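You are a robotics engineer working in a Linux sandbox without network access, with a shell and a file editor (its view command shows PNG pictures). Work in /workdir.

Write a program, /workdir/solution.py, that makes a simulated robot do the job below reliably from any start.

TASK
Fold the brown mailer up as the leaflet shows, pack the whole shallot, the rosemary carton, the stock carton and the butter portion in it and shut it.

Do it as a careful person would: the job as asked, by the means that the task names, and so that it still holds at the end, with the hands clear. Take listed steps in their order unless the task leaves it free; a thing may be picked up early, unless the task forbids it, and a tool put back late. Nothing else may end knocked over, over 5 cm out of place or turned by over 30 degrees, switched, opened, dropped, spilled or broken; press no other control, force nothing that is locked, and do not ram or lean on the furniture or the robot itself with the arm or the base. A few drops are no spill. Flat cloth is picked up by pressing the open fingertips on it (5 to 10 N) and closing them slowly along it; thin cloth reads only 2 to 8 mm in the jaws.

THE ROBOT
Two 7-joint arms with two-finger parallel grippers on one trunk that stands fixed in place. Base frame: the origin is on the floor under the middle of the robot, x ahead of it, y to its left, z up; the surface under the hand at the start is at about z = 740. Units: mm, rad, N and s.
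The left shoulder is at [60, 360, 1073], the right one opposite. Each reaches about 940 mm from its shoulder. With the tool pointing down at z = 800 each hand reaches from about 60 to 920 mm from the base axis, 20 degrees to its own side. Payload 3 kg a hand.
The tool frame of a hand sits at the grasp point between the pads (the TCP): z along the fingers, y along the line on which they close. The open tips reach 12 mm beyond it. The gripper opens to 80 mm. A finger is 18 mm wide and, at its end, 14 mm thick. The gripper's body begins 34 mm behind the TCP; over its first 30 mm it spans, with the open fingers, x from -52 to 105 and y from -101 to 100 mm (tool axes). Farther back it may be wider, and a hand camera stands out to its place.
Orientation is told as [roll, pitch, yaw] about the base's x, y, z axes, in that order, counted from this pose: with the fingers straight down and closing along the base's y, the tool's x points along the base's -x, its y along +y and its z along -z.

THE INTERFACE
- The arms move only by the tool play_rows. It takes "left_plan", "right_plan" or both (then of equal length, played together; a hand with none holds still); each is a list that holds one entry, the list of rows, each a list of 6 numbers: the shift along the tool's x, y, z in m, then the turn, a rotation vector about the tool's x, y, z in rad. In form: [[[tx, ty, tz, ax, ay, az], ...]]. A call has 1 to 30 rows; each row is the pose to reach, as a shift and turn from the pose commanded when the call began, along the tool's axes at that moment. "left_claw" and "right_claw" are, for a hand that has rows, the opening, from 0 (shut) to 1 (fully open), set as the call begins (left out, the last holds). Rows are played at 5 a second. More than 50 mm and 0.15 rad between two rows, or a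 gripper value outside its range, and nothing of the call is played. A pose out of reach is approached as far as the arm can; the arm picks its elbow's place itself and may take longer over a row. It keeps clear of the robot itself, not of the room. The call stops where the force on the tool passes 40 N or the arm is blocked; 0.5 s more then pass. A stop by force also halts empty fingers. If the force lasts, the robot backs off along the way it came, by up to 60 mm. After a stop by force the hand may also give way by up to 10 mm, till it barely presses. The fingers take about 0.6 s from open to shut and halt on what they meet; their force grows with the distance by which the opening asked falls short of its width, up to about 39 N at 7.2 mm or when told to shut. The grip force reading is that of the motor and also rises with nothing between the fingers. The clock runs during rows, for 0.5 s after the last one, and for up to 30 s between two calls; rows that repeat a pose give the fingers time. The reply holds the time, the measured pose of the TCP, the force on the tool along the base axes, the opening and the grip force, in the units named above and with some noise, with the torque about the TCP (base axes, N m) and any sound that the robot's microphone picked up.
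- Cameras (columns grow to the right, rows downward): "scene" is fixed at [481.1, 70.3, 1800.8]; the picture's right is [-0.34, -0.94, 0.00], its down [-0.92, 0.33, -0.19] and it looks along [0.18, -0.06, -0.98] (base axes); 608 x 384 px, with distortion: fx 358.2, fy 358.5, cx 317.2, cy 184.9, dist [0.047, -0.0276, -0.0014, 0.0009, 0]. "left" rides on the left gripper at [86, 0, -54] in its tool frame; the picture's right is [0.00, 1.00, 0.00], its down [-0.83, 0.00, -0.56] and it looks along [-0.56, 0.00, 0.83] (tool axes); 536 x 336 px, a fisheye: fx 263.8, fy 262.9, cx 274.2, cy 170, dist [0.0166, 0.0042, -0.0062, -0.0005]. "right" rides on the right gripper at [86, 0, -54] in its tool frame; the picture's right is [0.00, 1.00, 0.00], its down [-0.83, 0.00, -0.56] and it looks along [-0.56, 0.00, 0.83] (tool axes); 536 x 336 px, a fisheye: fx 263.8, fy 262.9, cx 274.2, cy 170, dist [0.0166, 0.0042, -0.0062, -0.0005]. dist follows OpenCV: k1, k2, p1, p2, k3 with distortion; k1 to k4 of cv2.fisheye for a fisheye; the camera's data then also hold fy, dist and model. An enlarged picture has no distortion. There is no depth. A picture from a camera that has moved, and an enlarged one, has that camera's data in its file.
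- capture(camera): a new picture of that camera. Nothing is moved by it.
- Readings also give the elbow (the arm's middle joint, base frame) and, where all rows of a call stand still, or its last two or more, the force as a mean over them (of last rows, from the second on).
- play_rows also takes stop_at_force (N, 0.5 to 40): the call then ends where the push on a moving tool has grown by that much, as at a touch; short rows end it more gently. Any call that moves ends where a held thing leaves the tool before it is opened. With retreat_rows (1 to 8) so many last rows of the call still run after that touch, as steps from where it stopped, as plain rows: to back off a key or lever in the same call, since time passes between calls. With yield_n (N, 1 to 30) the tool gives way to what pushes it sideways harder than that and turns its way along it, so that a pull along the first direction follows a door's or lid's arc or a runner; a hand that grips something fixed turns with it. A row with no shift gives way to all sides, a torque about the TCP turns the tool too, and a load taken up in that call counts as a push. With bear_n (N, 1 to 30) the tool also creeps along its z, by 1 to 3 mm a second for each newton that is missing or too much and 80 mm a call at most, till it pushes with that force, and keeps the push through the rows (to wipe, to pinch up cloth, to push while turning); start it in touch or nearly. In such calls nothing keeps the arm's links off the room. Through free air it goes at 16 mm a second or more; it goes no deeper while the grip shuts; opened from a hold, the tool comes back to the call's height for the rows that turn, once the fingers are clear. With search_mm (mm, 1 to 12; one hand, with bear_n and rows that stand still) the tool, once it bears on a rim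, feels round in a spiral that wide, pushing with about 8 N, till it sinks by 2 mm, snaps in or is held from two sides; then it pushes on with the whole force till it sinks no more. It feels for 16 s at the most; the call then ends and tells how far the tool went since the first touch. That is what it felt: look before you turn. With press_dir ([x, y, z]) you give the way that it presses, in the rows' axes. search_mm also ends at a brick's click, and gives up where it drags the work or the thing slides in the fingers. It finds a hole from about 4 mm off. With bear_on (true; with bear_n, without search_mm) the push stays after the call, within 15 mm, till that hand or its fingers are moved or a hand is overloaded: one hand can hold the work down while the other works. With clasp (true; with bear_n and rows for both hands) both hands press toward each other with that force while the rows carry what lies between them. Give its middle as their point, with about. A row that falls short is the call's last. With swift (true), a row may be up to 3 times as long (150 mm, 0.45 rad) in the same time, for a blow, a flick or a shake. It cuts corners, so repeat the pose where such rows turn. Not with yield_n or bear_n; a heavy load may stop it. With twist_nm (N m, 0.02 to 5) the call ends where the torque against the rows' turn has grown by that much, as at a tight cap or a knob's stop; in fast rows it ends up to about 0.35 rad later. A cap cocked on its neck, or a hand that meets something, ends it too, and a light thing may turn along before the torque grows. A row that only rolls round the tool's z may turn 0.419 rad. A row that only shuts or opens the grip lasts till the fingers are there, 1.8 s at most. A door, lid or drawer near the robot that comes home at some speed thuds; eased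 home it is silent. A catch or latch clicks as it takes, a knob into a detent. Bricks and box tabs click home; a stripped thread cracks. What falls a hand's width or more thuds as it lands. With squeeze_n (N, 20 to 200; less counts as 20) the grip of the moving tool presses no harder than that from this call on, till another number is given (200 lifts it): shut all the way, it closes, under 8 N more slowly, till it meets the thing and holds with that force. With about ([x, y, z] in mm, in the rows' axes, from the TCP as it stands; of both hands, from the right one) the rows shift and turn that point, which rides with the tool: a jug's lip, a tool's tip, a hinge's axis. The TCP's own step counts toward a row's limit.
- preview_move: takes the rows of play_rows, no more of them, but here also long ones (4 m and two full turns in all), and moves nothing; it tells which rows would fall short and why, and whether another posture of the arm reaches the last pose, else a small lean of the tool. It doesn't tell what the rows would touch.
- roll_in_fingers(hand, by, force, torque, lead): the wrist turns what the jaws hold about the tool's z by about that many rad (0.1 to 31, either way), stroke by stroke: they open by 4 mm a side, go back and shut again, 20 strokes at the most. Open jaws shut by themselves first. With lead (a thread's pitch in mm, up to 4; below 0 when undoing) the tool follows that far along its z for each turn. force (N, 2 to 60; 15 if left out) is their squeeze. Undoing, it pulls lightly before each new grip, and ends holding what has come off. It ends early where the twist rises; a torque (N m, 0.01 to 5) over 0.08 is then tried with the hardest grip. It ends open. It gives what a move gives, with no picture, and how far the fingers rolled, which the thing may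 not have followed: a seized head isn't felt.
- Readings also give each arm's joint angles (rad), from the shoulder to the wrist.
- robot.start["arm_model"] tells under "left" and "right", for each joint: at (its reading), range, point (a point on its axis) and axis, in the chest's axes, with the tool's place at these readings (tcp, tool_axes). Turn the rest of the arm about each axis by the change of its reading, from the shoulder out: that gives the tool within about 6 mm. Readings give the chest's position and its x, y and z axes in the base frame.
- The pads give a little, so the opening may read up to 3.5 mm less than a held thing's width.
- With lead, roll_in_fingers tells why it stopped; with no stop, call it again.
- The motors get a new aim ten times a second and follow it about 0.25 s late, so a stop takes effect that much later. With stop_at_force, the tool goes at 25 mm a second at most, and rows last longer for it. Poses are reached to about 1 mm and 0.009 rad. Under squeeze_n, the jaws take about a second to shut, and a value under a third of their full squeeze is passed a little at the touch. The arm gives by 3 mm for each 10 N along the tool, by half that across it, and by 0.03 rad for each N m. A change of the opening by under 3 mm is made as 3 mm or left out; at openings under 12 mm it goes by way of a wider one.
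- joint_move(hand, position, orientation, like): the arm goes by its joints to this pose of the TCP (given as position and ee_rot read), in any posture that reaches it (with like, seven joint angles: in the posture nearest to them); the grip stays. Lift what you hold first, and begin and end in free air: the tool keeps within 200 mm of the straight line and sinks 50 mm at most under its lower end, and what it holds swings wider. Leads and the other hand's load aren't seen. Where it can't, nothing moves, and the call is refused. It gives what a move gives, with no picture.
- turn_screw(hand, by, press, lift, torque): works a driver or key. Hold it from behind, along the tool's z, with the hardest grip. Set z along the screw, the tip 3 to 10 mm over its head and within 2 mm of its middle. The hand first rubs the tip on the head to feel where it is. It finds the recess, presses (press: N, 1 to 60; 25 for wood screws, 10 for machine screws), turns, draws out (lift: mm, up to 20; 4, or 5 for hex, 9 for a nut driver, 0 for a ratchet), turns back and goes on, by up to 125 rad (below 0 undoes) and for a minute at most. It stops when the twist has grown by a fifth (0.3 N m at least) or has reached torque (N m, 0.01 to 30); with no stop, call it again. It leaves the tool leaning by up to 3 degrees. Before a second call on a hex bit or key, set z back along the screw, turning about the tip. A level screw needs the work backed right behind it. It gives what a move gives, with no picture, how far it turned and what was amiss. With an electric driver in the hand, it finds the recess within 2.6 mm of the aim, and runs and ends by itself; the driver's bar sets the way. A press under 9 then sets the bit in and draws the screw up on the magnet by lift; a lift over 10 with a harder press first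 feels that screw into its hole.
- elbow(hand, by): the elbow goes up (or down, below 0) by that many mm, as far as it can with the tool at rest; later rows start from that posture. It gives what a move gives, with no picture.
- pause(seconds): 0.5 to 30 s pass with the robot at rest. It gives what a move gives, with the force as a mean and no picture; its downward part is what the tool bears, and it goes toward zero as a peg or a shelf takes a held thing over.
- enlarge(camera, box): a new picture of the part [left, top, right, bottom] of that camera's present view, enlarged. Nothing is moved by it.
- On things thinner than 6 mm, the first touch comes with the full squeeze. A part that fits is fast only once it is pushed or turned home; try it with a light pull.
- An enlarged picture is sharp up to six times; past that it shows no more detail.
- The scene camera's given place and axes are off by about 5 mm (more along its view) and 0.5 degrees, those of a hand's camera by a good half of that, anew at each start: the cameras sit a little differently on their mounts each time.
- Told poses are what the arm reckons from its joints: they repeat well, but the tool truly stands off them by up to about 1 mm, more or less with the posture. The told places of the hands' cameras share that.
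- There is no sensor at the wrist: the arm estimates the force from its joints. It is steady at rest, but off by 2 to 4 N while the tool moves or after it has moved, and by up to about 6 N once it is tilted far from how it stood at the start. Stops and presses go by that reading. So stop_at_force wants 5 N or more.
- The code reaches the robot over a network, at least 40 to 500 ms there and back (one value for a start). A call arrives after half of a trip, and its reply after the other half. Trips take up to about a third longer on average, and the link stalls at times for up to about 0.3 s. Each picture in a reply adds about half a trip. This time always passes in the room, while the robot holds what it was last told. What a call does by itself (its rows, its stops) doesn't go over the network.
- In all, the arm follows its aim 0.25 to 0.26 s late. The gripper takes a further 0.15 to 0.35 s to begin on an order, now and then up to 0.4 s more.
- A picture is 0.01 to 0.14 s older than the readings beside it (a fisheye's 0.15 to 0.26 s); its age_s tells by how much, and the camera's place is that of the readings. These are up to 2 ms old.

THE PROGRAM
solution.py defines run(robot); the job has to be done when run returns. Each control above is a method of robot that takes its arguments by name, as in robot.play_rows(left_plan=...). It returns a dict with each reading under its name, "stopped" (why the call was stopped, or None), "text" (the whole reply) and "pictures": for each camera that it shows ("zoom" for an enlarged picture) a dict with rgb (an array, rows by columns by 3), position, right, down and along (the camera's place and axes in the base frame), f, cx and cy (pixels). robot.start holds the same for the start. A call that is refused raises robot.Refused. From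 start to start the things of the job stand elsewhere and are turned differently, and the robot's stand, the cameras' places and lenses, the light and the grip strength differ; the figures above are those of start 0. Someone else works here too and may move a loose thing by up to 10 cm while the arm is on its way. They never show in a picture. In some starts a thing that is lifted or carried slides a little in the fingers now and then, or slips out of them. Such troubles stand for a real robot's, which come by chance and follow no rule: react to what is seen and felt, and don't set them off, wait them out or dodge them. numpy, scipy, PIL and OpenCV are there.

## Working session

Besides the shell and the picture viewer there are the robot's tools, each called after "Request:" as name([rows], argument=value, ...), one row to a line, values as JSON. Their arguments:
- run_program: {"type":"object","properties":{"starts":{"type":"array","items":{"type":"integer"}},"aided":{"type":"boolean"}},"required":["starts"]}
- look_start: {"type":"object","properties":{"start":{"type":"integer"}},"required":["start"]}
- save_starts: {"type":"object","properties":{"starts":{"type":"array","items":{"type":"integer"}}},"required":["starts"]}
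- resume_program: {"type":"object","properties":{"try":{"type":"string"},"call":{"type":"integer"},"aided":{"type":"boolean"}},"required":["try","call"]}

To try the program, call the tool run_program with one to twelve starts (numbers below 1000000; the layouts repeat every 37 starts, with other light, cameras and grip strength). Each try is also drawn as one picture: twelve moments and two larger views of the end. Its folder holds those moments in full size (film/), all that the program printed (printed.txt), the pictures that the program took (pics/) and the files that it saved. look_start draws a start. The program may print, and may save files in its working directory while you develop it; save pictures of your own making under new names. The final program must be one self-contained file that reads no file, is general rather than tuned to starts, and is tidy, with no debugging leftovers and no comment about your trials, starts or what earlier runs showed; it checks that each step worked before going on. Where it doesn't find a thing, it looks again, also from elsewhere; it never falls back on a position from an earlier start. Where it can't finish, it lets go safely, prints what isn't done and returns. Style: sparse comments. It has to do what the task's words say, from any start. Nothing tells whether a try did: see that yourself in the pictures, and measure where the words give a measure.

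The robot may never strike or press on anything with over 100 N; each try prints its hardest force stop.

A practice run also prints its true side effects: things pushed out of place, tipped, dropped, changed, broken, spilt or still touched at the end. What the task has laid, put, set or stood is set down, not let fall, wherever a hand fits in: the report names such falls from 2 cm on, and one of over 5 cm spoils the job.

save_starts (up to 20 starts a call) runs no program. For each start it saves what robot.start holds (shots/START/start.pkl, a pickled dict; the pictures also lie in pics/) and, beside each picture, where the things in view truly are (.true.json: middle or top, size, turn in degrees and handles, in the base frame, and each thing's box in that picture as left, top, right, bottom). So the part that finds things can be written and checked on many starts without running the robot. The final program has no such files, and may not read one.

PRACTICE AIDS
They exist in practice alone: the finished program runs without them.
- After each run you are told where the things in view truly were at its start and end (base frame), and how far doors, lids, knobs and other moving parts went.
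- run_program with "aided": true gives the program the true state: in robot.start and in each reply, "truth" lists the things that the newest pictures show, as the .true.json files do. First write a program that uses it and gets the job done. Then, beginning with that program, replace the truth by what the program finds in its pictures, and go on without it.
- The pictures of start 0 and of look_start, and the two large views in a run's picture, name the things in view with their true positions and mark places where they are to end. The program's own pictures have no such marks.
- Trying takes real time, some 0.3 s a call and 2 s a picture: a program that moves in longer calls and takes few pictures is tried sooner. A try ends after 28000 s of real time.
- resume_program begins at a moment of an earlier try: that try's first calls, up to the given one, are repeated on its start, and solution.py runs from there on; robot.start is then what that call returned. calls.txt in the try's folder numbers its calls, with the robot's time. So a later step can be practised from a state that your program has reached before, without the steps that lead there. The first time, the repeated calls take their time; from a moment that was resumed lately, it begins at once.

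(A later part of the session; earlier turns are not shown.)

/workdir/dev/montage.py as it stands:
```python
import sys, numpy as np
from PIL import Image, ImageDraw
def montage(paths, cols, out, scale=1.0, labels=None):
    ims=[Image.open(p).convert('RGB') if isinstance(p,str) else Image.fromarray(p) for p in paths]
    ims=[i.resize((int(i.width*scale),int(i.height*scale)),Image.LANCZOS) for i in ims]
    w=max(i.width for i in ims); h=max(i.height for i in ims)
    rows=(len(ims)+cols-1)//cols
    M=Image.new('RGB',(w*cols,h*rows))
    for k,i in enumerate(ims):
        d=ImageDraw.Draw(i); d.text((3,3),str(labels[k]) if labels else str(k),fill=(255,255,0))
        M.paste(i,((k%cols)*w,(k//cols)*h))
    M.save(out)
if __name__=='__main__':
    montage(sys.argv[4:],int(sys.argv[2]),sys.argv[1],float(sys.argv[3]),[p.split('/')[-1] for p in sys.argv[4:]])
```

View /workdir/view/m0.png

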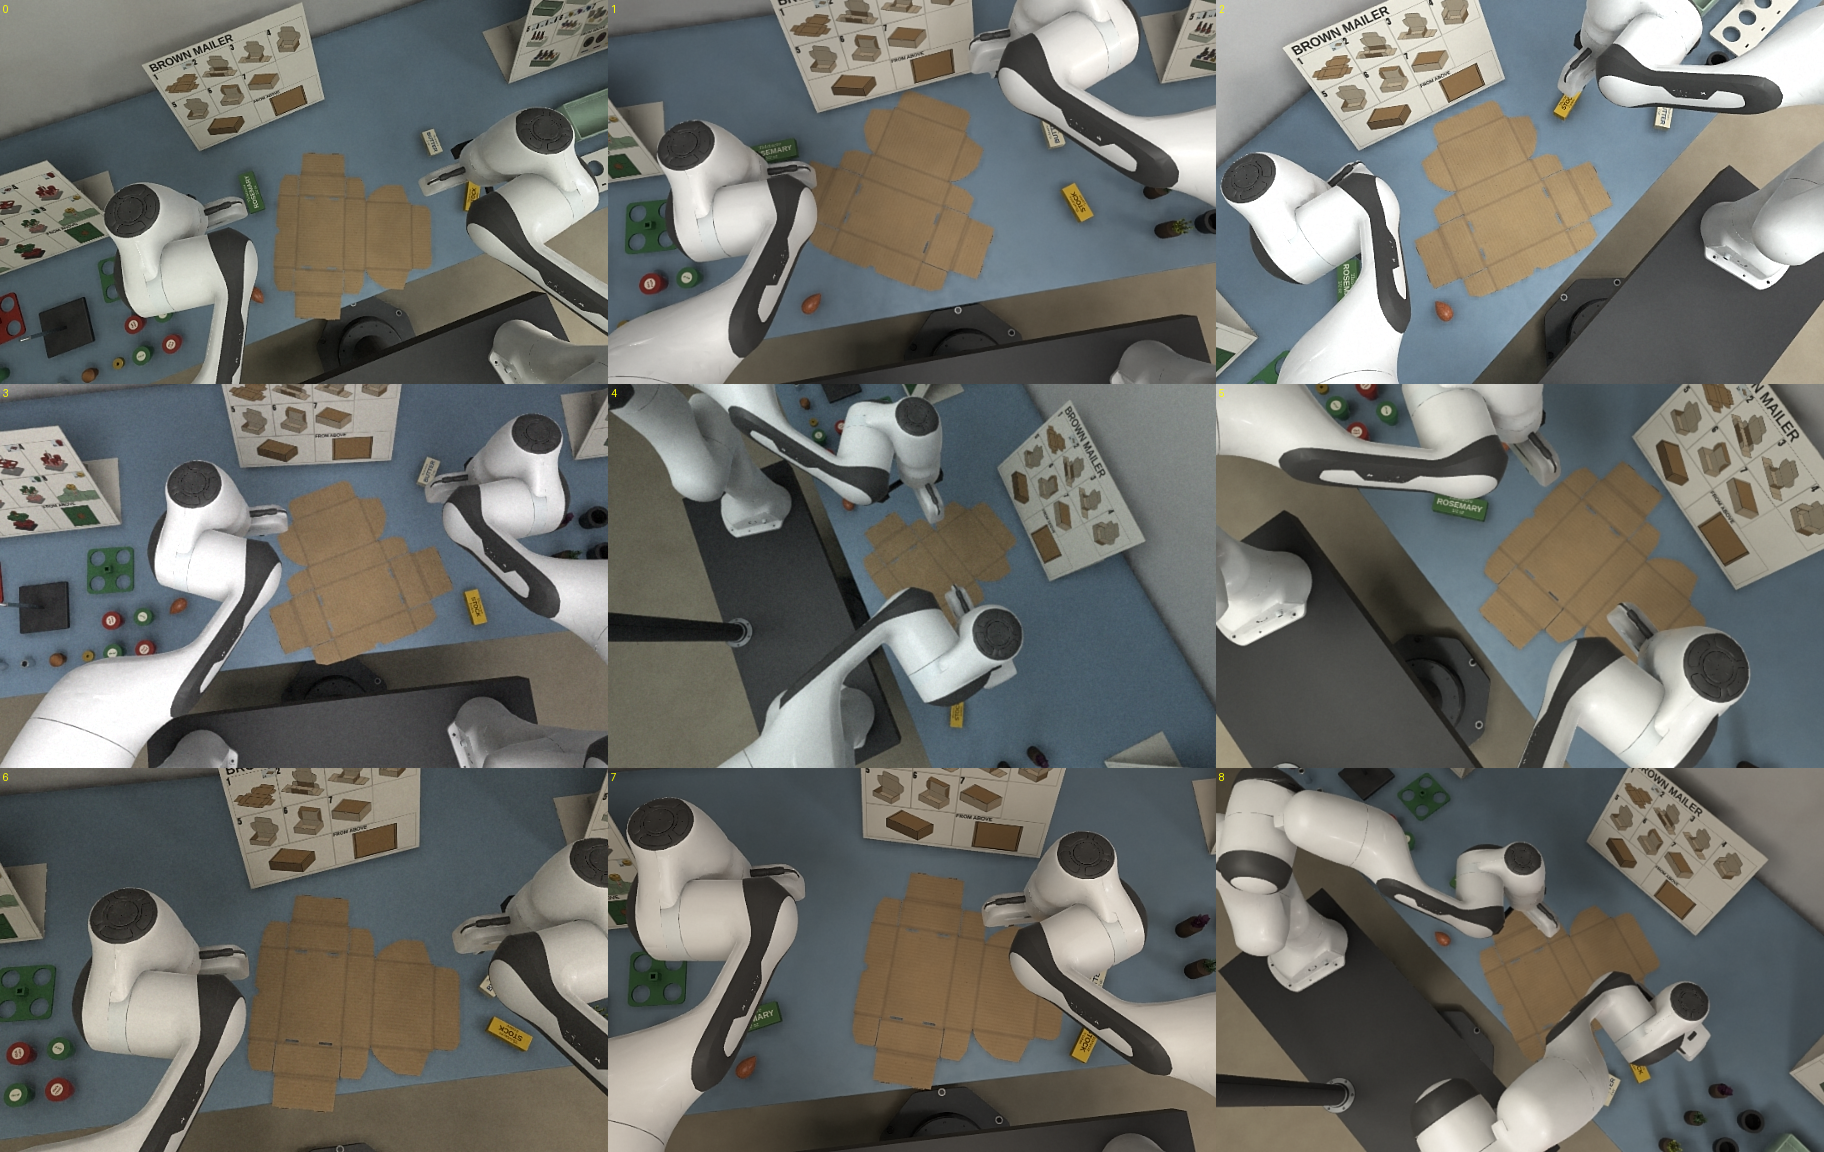

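```bash
cd /workdir; ls -R runs/003_start0; head -c 5000 runs/003_start0/printed.txt; cat runs/003_start0/calls.txt
```

```text
runs/003_start0:
calls.txt
film
film.png
pics
printed.txt
solution.py

runs/003_start0/film:
00_0s.png
01_0s.png
02_0s.png
03_5s.png
04_5s.png
05_5s.png
06_5s.png
07_5s.png
08_5s.png
09_5s.png
10_5s.png
11_5s.png

runs/003_start0/pics:
000_left.json
000_left.png
000_right.json
000_right.png
000_scene.json
000_scene.png
001_zoom.json
001_zoom.png
002_zoom.json
002_zoom.png
003_zoom.json
003_zoom.png
004_zoom.json
004_zoom.png
005_zoom.json
005_zoom.png
006_zoom.json
006_zoom.png
007_zoom.json
007_zoom.png
['Refused', '_answer', '_n', 'start']
2.78 times; it has an f, cx and cy of its own
{'position': array([ 481.1,   70.3, 1800.8]), 'right': array([-0.341 , -0.9401,  0.    ]), 'down': array([-0.9233,  0.3349, -0.188 ]), 'along': array([ 0.1767, -0.0641, -0.9822]), 'f': 728.3, 'cx': 238.2, 'cy': 90.9, 'age_s': 0.02, 'rgb': (384, 608, 3)}
{'position': array([ 527.7,  275.6, 1130.2]), 'right': array([1.4e-03, 1.0e+00, 6.0e-04]), 'down': array([ 0.8265, -0.0015,  0.5629]), 'along': array([ 5.629e-01, -4.000e-04, -8.265e-01]), 'f': 500.1, 'cx': 457.3, 'cy': 20.1, 'age_s': 0.187, 'rgb': (536, 536, 3)}
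time: 5.0
left_position: [615.5, 275.4, 1074.7]
left_ee_rot: [0.0, 0.0, -0.002]
left_wrist_force: [-0.3, -0.4, 0.2]
left_torque: [0.04, -0.04, 0.01]
left_grip_width: 79.9
left_grip_force: 0.1
left_joint angles: [0.089, 0.04, 0.063, 2.011, -0.003, 1.091, 0.152]
left_elbow: [154.0, 346.1, 1385.0]
right_position: [532.6, -259.3, 1069.3]
right_ee_rot: [0.0, 0.0, -0.002]
right_wrist_force: [0.0, 0.1, 0.0]
right_torque: [0.03, 0.0, 0.02]
right_grip_width: 79.9
right_grip_force: 0.1
right_joint angles: [0.117, -0.188, 0.089, 2.286, 0.019, 1.042, 0.197]
right_elbow: [80.9, -350.0, 1399.0]
left joints allow a turn about the tool's z of: [3.665, -1.92]
chest position: [-0.0, -0.0, 1073.1]
chest axes: [[1.0, 0.0, 0.0], [0.0, 1.0, 0.0], [0.0, 0.0, 1.0]] dict_keys([])
[{'name': 'brown mailer', 'centre': [540.0, 45.0, 742.0], 'size': [216.0, 138.0, 3.0], 'yaw': 157.0, 'tilt': 0, 'foot_top_z': [740.0, 743.0]}, {'name': 'whole shallot', 'centre': [436.0, 274.0, 755.0], 'size': [54.0, 34.0, 31.0], 'yaw': -157.0, 'tilt': 0, 'foot_top_z': [740.0, 771.0]}, {'name': 'brown mailer inside', 'top': [539.0, 41.0, 743.0], 'size': [172.0, 111.0], 'yaw': 157.0}, {'name': 'rosemary carton', 'centre': [722.0, 196.0, 751.0], 'size': [120.0, 45.0, 22.0], 'yaw': 0.0, 'tilt': 0, 'foot_top_z': [740.0, 762.0]}, {'name': 'stock carton', 'centre': [484.0, -410.0, 751.0], 'size': [88.0, 34.0, 22.0], 'yaw': -32.0, 'tilt': 0, 'foot_top_z': [740.0, 762.0]}, {'name': 'butter portion', 'centre': [678.0, -366.0, 751.0], 'size': [75.0, 38.0, 22.0], 'yaw': 178.0, 'tilt': 0, 'foot_top_z': [740.0, 762.0]}, {'name': 'brown mailer left lid wing', 'centre': [575.0, -187.0, 742.0], 'handles': [[589.0, -210.0, 742.0]], 'moves': 'turns', 'axis': [-0.38, -0.92, 0.0], 'pivot': [554.0, -175.0, 742.0], 'now': 0.0, 'shut_open': [90.0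, 0.0]}, {'name': 'brown mailer tuck flap', 'centre': [427.0, -227.0, 742.0], 'handles': [[420.0, -246.0, 742.0]], 'moves': 'turns', 'axis': [-0.92, 0.38, 0.0], 'pivot': [438.0, -201.0, 741.0], 'now': 0.0, 'shut_open': [90.0, 0.0]}, {'name': 'brown mailer lid', 'centre': [464.0, -139.0, 742.0], 'moves': 'turns', 'axis': [-0.92, 0.38, 0.0], 'pivot': [490.0, -77.0, 742.0], 'now': -0.0, 'shut_open': [90.0, 0.0]}, {'name': 'brown mailer front wall', 'centre': [579.0, 138.0, 742.0], 'moves': 'turns', 'axis': [0.92, -0.38, 0.0], 'pivot': [567.0, 109.0, 742.0], 'now': -0.0, 'shut_open': [90.0, 0.0]}, {'name': 'brown mailer left back ear', 'centre': [628.0, -99.0, 742.0], 'handles': [[653.0, -105.0, 742.0]], 'moves': 'turns', 'axis': [-0.38, -0.92, 0.0], 'pivot': [598.0, -89.0, 742.0], 'now': -0.0, 'shut_open': [90.0, 0.0]}, {'name': 'brown mailer right front ear', 'centre': [453.0, 189.0, 742.0], 'handles': [[427.0, 195.0, 742.0]], 'moves': 'turns', 'axis': [0.38, 0.92, 0.0], 'pivot': [482.0, 179.0, 742.0], 'now': -0.0, 'shut_open': [90.0, 0.0]}, {'name': 'brown mailer back wall', 'centre': [502.0, -48.0, 742.0], 'moves': 'turns', 'axis': [-0.92, 0.38, 0.0], 'pivot': [514.0, -19.0, 742.0], 'now': 0.0, 'shut_open': [90.0, 0.0]}, {'name': 'brown mailer left front ear', 'centre': [704.0, 85.0, 742.0], 'handles': [[726.0, 71.0, 742.0]], 'moves': 'turns', 'axis': [-0.38, -0.92, 0.0], 'pivot': [676.0, 98.0, 742.0], 'now': -0.0, 'shut_open': [90.0, 0.0]}, {'name': 'brown mailer right lid wing', 'centre': [352.0, -95.0, 742.0], 'handles': [[325.0, -100.0, 742.0]], 'moves': 'turns', 'axis': [0.38, 0.92, 0.0], 'pivot': [375.0, -100.0, 742.0], 'now': 0.0, 'shut_open': [90.0, 0.0]}, {'name': 'decaf pod', 'centre': [482.0, 520.0, 762.0], 'size': [46.0, 46.0, 44.0], 'yaw': 60.0, 'tilt': 0, 'foot_top_z':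 [740.0, 784.0]}]
1 0.2 s enlarge
2 0.8 s enlarge
3 1.5 s enlarge
4 2.1 s enlarge
5 2.6 s enlarge
6 3.2 s enlarge
7 3.7 s enlarge
8 5.0 s play_rows
```

```bash
cd /workdir; python3 dev/montage.py view/a.png 2 1.4 runs/003_start0/pics/00{2,3,4,5}_zoom.png
```

```text
(no output)
```

View /workdir/view/a.png

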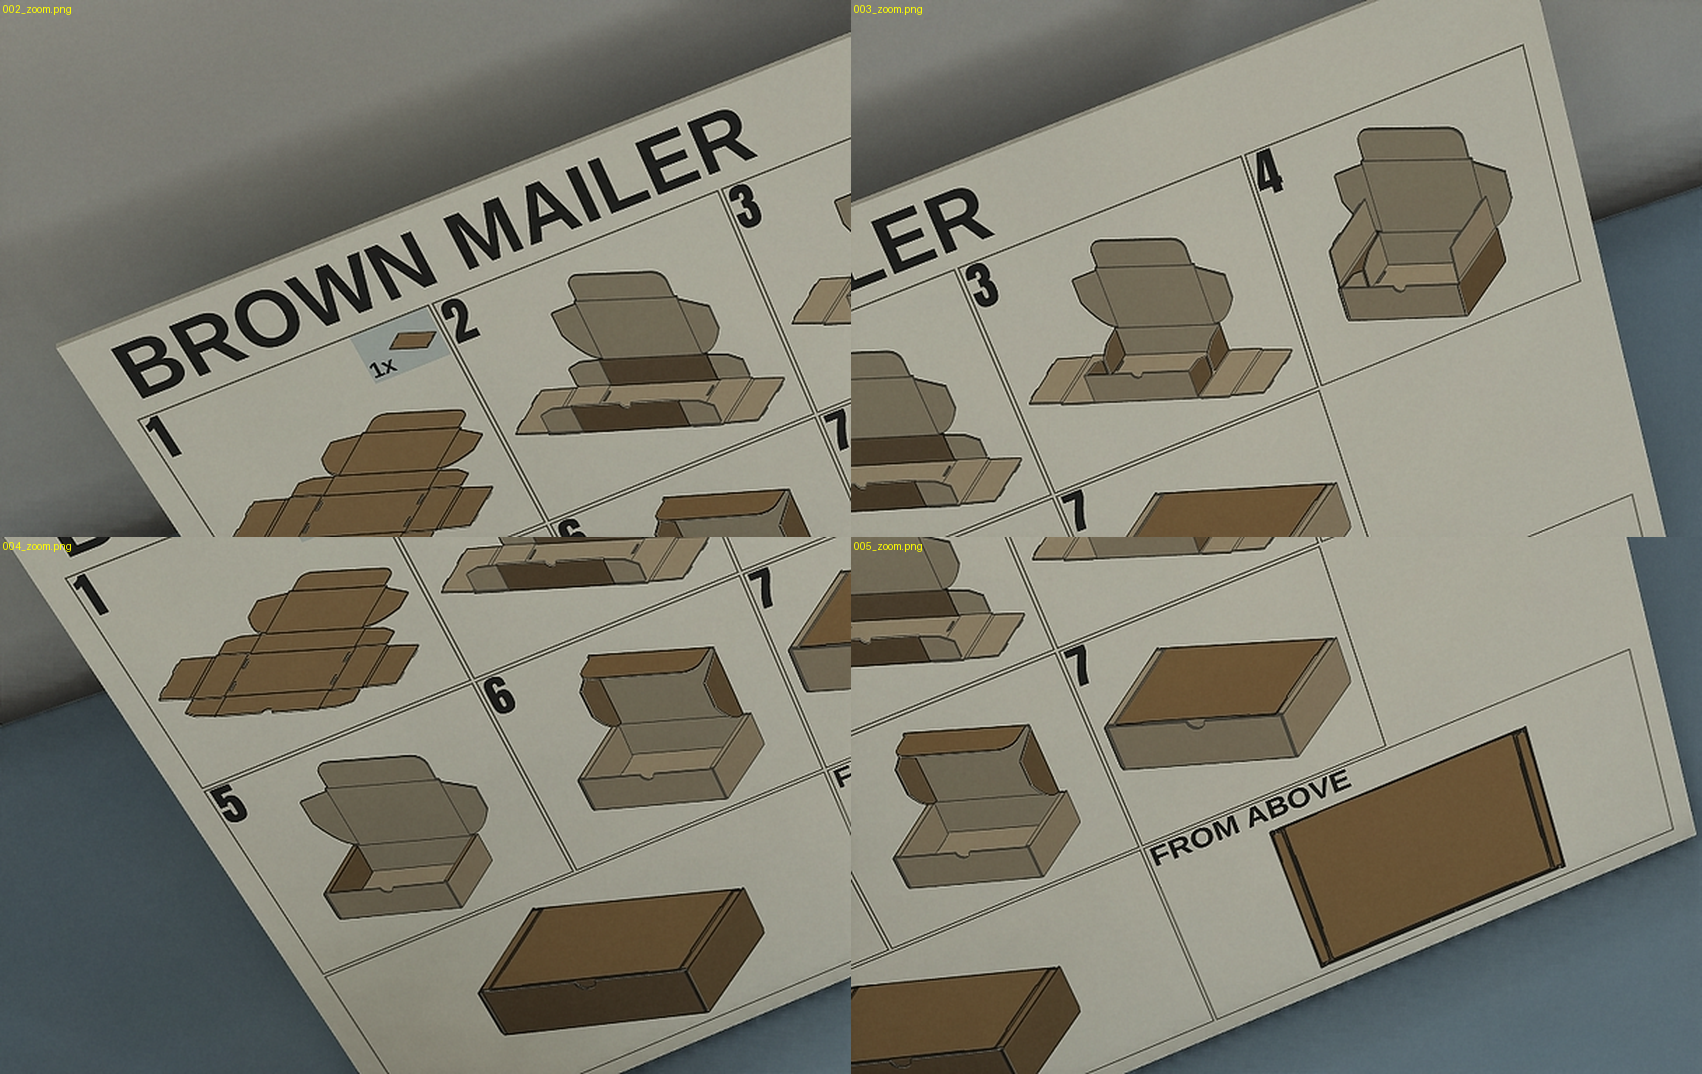

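View /workdir/runs/003_start0/pics/006_zoom.png

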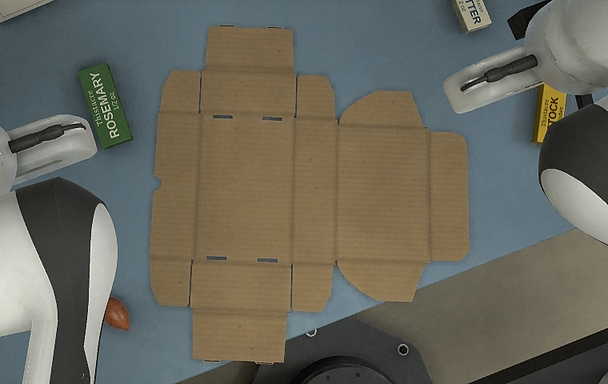

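View /workdir/runs/003_start0/film.png

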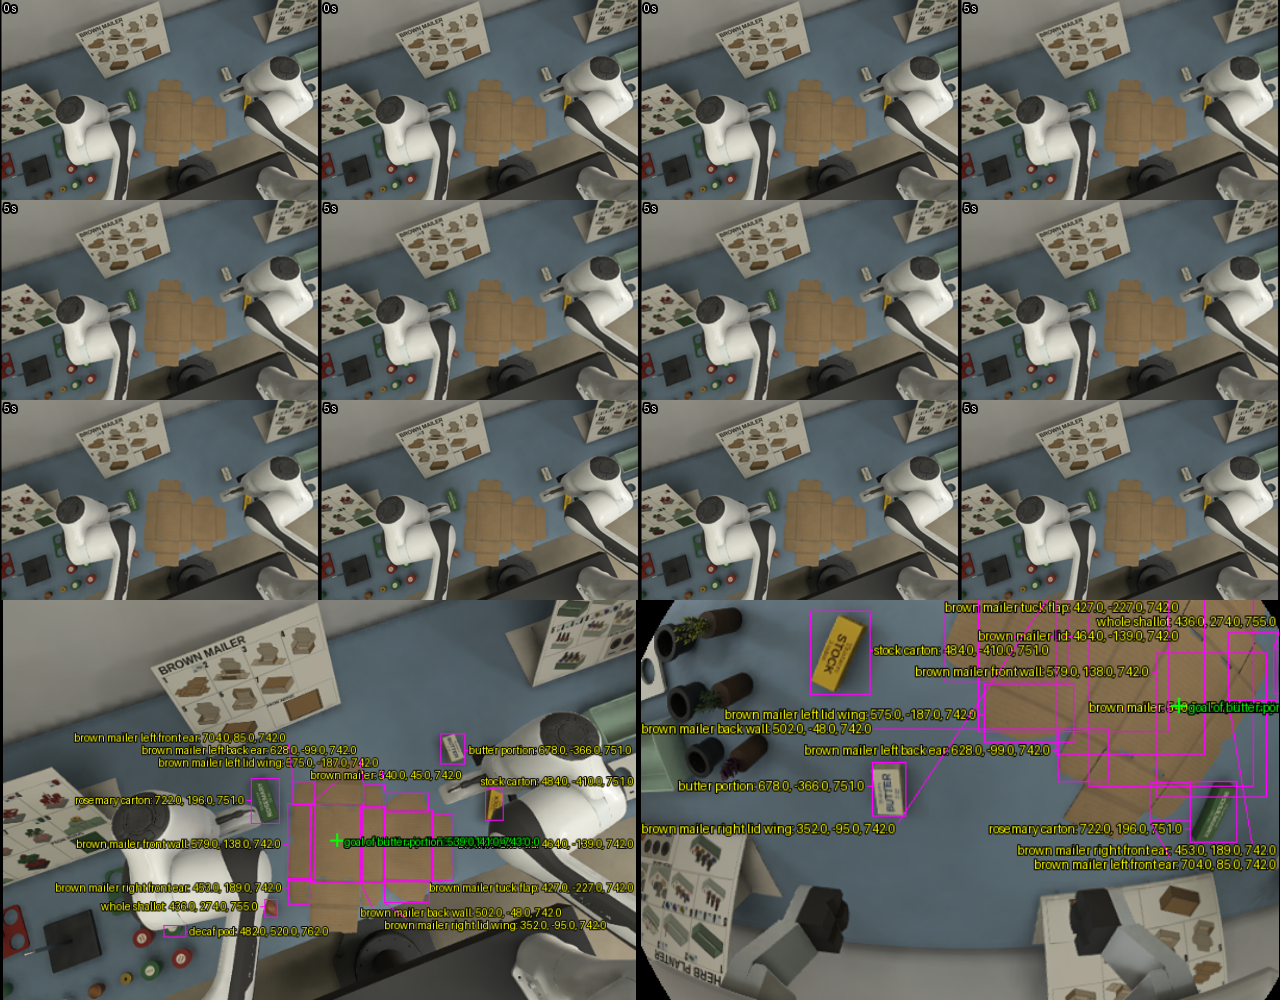

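```bash
cd /workdir; cat > dev/util.py <<'E'
import numpy as np, cv2, json, pickle, glob
from PIL import Image
def project(c, P):
    P=np.asarray(P,float); d=P-np.asarray(c['position'])
    x=d@np.asarray(c['right']); y=d@np.asarray(c['down']); z=d@np.asarray(c['along'])
    m=c.get('model'); f=c['f']; fy=c.get('fy',f)
    if m=='fisheye':
        r=np.hypot(x,y); th=np.arctan2(r,z); k=c['dist']; t2=th*th
        s=th*(1+t2*(k[0]+t2*(k[1]+t2*(k[2]+t2*k[3]))))/np.maximum(r,1e-9)
        u,v=x*s,y*s
    else:
        z=np.maximum(z,1e-6); u,v=x/z,y/z
        if m=='radial':
            k1,k2,p1,p2,k3=c['dist']; r2=np.minimum(u*u+v*v,2.0); s=1+r2*(k1+r2*(k2+r2*k3))
            u,v=u*s+2*p1*u*v+p2*(r2+2*u*u), v*s+p1*(r2+2*v*v)+2*p2*u*v
    return np.stack([f*u+c['cx'],fy*v+c['cy']],-1)
def loadpic(path):
    c=json.load(open(path.replace('.png','.json'))); c['rgb']=np.array(Image.open(path).convert('RGB')); return c
def truth(i):
    d={}
    for c in ['scene','left','right']:
        for t in json.load(open(f'/workdir/shots/{i}/pics/000_{c}.true.json'))['things']: d[t['name']]=t
    return d
def topview(c,x0,x1,y0,y1,res,z=743):
    X,Y=np.meshgrid(np.arange(x1,x0,-res),np.arange(y1,y0,-res),indexing='ij')
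    uv=project(c,np.stack([X,Y,np.full_like(X,z,dtype=float)],-1)).astype(np.float32)
    return cv2.remap(c['rgb'],uv[...,0],uv[...,1],cv2.INTER_CUBIC)
E
python3 - <<'E'
import sys; sys.path.insert(0,'dev')
from util import *; from montage import *
ims=[]
for i in range(37):
    c=loadpic(f'shots/{i}/pics/000_scene.png')
    im=topview(c,100,1100,-750,750,3.4,740)
    for x in range(200,1100,200): cv2.line(im,(0,int((1100-x)/3.4)),(12,int((1100-x)/3.4)),(255,0,0),1)
    ims.append(im)
    t=truth(i); m=t['brown mailer']
    print(i,m['centre'],m['yaw'],m['size'],[ (t[n]['centre'][:2],t[n]['size']) if i%12==0 else t[n]['centre'] for n in ['whole shallot','rosemary carton','stock carton','butter portion'] if n in t],np.round(c['position']))
montage(ims[:20],4,'view/m0.png',1.0)
montage(ims[20:],4,'view/m1.png',1.0,list(range(20,37)))
E
```

```text
0 [540.0, 45.0, 742.0] 157.0 [216.0, 138.0, 3.0] [([436.0, 274.0], [54.0, 34.0, 31.0]), ([722.0, 196.0], [120.0, 45.0, 22.0]), ([484.0, -410.0], [88.0, 34.0, 22.0]), ([678.0, -366.0], [75.0, 38.0, 22.0])] [ 481.   70. 1801.]
1 [496.0, 154.0, 742.0] -120.0 [216.0, 138.0, 3.0] [[331.0, 360.0, 755.0], [703.0, 419.0, 751.0], [458.0, -288.0, 751.0], [640.0, -271.0, 751.0]] [ 326.   94. 1791.]
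2 [454.0, -10.0, 742.0] -111.0 [216.0, 138.0, 3.0] [[430.0, 252.0, 755.0], [629.0, 366.0, 751.0], [574.0, -332.0, 751.0], [371.0, -479.0, 751.0]] [ 297.  110. 1852.]
3 [413.0, -94.0, 741.0] -76.0 [216.0, 138.0, 3.0] [[450.0, 390.0, 755.0], [673.0, 286.0, 751.0], [358.0, -385.0, 751.0], [736.0, -320.0, 751.0]] [ 347.   15. 1843.]
4 [421.0, -80.0, 742.0] -77.0 [216.0, 138.0, 3.0] [[297.0, 252.0, 755.0], [579.0, 259.0, 751.0], [351.0, -477.0, 751.0], [484.0, -396.0, 751.0]] [ 345. -256. 1803.]
5 [613.0, 9.0, 742.0] -172.0 [216.0, 138.0, 3.0] [[640.0, 304.0, 755.0], [480.0, 249.0, 751.0], [588.0, -419.0, 751.0], [448.0, -336.0, 751.0]] [ 411. -111. 1832.]
6 [585.0, 38.0, 742.0] 168.0 [216.0, 138.0, 3.0] [[519.0, 366.0, 755.0], [735.0, 368.0, 751.0], [450.0, -368.0, 751.0], [570.0, -366.0, 751.0]] [ 343.   66. 1831.]
7 [510.0, 35.0, 742.0] 164.0 [216.0, 138.0, 3.0] [[355.0, 424.0, 755.0], [453.0, 410.0, 751.0], [329.0, -306.0, 751.0], [455.0, -345.0, 751.0]] [ 323.   52. 1877.]
8 [420.0, -164.0, 741.0] -108.0 [216.0, 138.0, 3.0] [[311.0, 133.0, 755.0], [469.0, 188.0, 751.0], [452.0, -484.0, 751.0], [350.0, -475.0, 751.0]] [ 193. -378. 2170.]
9 [442.0, 60.0, 742.0] -82.0 [216.0, 138.0, 3.0] [[377.0, 478.0, 755.0], [500.0, 442.0, 751.0], [456.0, -269.0, 751.0], [503.0, -428.0, 751.0]] [ 302.  -11. 1872.]
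10 [422.0, -12.0, 741.0] -109.0 [216.0, 138.0, 3.0] [[384.0, 301.0, 755.0], [517.0, 424.0, 751.0], [314.0, -338.0, 751.0], [544.0, -191.0, 754.0]] [ 195. -100. 2156.]
11 [527.0, 34.0, 742.0] -111.0 [216.0, 138.0, 3.0] [[382.0, 250.0, 755.0], [494.0, 359.0, 751.0], [578.0, -329.0, 751.0], [369.0, -269.0, 751.0]] [ 217.  -55. 1827.]
12 [558.0, -131.0, 742.0] -14.0 [216.0, 138.0, 3.0] [([336.0, 290.0], [54.0, 34.0, 31.0]), ([585.0, 293.0], [120.0, 45.0, 22.0]), ([433.0, -339.0], [88.0, 34.0, 22.0]), ([563.0, -352.0], [75.0, 38.0, 22.0])] [ 349.  641. 1476.]
13 [535.0, -75.0, 742.0] -6.0 [216.0, 138.0, 3.0] [[411.0, 268.0, 755.0], [661.0, 370.0, 751.0], [399.0, -344.0, 751.0], [673.0, -362.0, 751.0]] [ 382. -230. 1779.]
14 [524.0, 27.0, 742.0] -34.0 [216.0, 138.0, 3.0] [[514.0, 466.0, 755.0], [400.0, 329.0, 751.0], [542.0, -242.0, 751.0], [343.0, -152.0, 751.0]] [ 189.   37. 1791.]
15 [464.0, -96.0, 741.0] -69.0 [216.0, 138.0, 3.0] [[567.0, 116.0, 755.0], [612.0, 239.0, 751.0], [393.0, -488.0, 751.0], [626.0, -385.0, 751.0]] [ 212.  902. 1578.]
16 [466.0, -16.0, 742.0] 22.0 [216.0, 138.0, 3.0] [[398.0, 374.0, 755.0], [566.0, 318.0, 751.0], [572.0, -316.0, 751.0], [415.0, -304.0, 751.0]] [ 406.  189. 1825.]
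17 [548.0, 68.0, 742.0] 161.0 [216.0, 138.0, 3.0] [[399.0, 332.0, 755.0], [529.0, 330.0, 751.0], [359.0, -283.0, 751.0], [482.0, -425.0, 751.0]] [ 314.  -16. 1850.]
18 [464.0, -54.0, 741.0] -81.0 [216.0, 138.0, 3.0] [[444.0, 306.0, 755.0], [630.0, 212.0, 751.0], [461.0, -459.0, 751.0], [557.0, -395.0, 751.0]] [ 190. -160. 1743.]
19 [575.0, 198.0, 742.0] -167.0 [216.0, 138.0, 3.0] [[345.0, 404.0, 755.0], [467.0, 470.0, 751.0], [454.0, -338.0, 751.0], [374.0, -219.0, 751.0]] [ 350.  131. 1847.]
20 [671.0, -216.0, 742.0] 2.0 [216.0, 138.0, 3.0] [[547.0, 368.0, 755.0], [510.0, 191.0, 751.0], [400.0, -220.0, 751.0], [487.0, -429.0, 751.0]] [ 350.  -16. 1898.]
21 [570.0, 67.0, 742.0] -17.0 [216.0, 138.0, 3.0] [[605.0, 475.0, 755.0], [372.0, 355.0, 751.0], [520.0, -283.0, 751.0], [641.0, -306.0, 751.0]] [ 271. -294. 2132.]
22 [538.0, 86.0, 742.0] -166.0 [216.0, 138.0, 3.0] [[754.0, 356.0, 755.0], [560.0, 335.0, 751.0], [597.0, -291.0, 751.0], [421.0, -283.0, 751.0]] [ 452. -211. 1828.]
23 [419.0, -19.0, 742.0] -134.0 [216.0, 138.0, 3.0] [[255.0, 222.0, 755.0], [521.0, 341.0, 751.0], [448.0, -366.0, 751.0], [338.0, -264.0, 751.0]] [  72. -141. 1757.]
24 [538.0, 38.0, 741.0] -119.0 [216.0, 138.0, 3.0] [([712.0, 310.0], [54.0, 34.0, 31.0]), ([635.0, 459.0], [120.0, 45.0, 22.0]), ([435.0, -378.0], [88.0, 34.0, 22.0]), ([643.0, -262.0], [75.0, 38.0, 22.0])] [ 472.  -81. 1848.]
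25 [544.0, -101.0, 741.0] -63.0 [216.0, 138.0, 3.0] [[574.0, 166.0, 755.0], [451.0, 316.0, 751.0], [779.0, -409.0, 751.0], [804.0, -287.0, 751.0]] [ 206.  -48. 2222.]
26 [446.0, -56.0, 741.0] -83.0 [216.0, 138.0, 3.0] [[645.0, 196.0, 755.0], [459.0, 318.0, 751.0], [481.0, -471.0, 751.0], [577.0, -324.0, 751.0]] [ 270. -300. 1804.]
27 [537.0, -21.0, 741.0] -101.0 [216.0, 138.0, 3.0] [[718.0, 158.0, 755.0], [445.0, 303.0, 751.0], [566.0, -346.0, 751.0], [390.0, -274.0, 751.0]] [ 460.   66. 1855.]
28 [508.0, -31.0, 742.0] -113.0 [216.0, 138.0, 3.0] [[465.0, 226.0, 755.0], [554.0, 317.0, 751.0], [558.0, -284.0, 751.0], [498.0, -374.0, 751.0]] [ 476. -394. 1798.]
29 [565.0, 45.0, 742.0] 146.0 [216.0, 138.0, 3.0] [[443.0, 341.0, 755.0], [677.0, 371.0, 751.0], [703.0, -375.0, 751.0], [532.0, -355.0, 751.0]] [ 380.  239. 1802.]
30 [567.0, -3.0, 742.0] 128.0 [216.0, 138.0, 3.0] [[552.0, 348.0, 755.0], [462.0, 319.0, 751.0], [415.0, -323.0, 751.0], [536.0, -365.0, 751.0]] [ 275.  -93. 1859.]
31 [613.0, -25.0, 742.0] 99.0 [216.0, 138.0, 3.0] [[332.0, 275.0, 755.0], [529.0, 357.0, 751.0], [556.0, -434.0, 751.0], [460.0, -317.0, 751.0]] [ 356.   78. 1835.]
32 [437.0, -112.0, 741.0] -82.0 [216.0, 138.0, 3.0] [[433.0, 356.0, 755.0], [472.0, 194.0, 751.0], [561.0, -405.0, 751.0], [351.0, -405.0, 751.0]] [ 257. -375. 1818.]
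33 [634.0, -23.0, 742.0] 88.0 [216.0, 138.0, 3.0] [[433.0, 361.0, 755.0], [393.0, 223.0, 751.0], [471.0, -445.0, 751.0], [449.0, -286.0, 751.0]] [ 418.  -56. 1829.]
34 [493.0, -9.0, 741.0] -53.0 [216.0, 138.0, 3.0] [[561.0, 311.0, 755.0], [487.0, 348.0, 751.0], [437.0, -307.0, 751.0], [539.0, -284.0, 751.0]] [ 4.360e+02 -1.000e+00  1.836e+03]
35 [523.0, -19.0, 741.0] -89.0 [216.0, 138.0, 3.0] [[686.0, 180.0, 755.0], [636.0, 339.0, 751.0], [701.0, -329.0, 751.0], [441.0, -314.0, 751.0]] [ 335.   -3. 1841.]
36 [564.0, 90.0, 742.0] 145.0 [216.0, 138.0, 3.0] [([269.0, 220.0], [54.0, 34.0, 31.0]), ([426.0, 342.0], [120.0, 45.0, 22.0]), ([534.0, -399.0], [88.0, 34.0, 22.0]), ([384.0, -331.0], [75.0, 38.0, 22.0])] [ 171.   63. 1796.]
```

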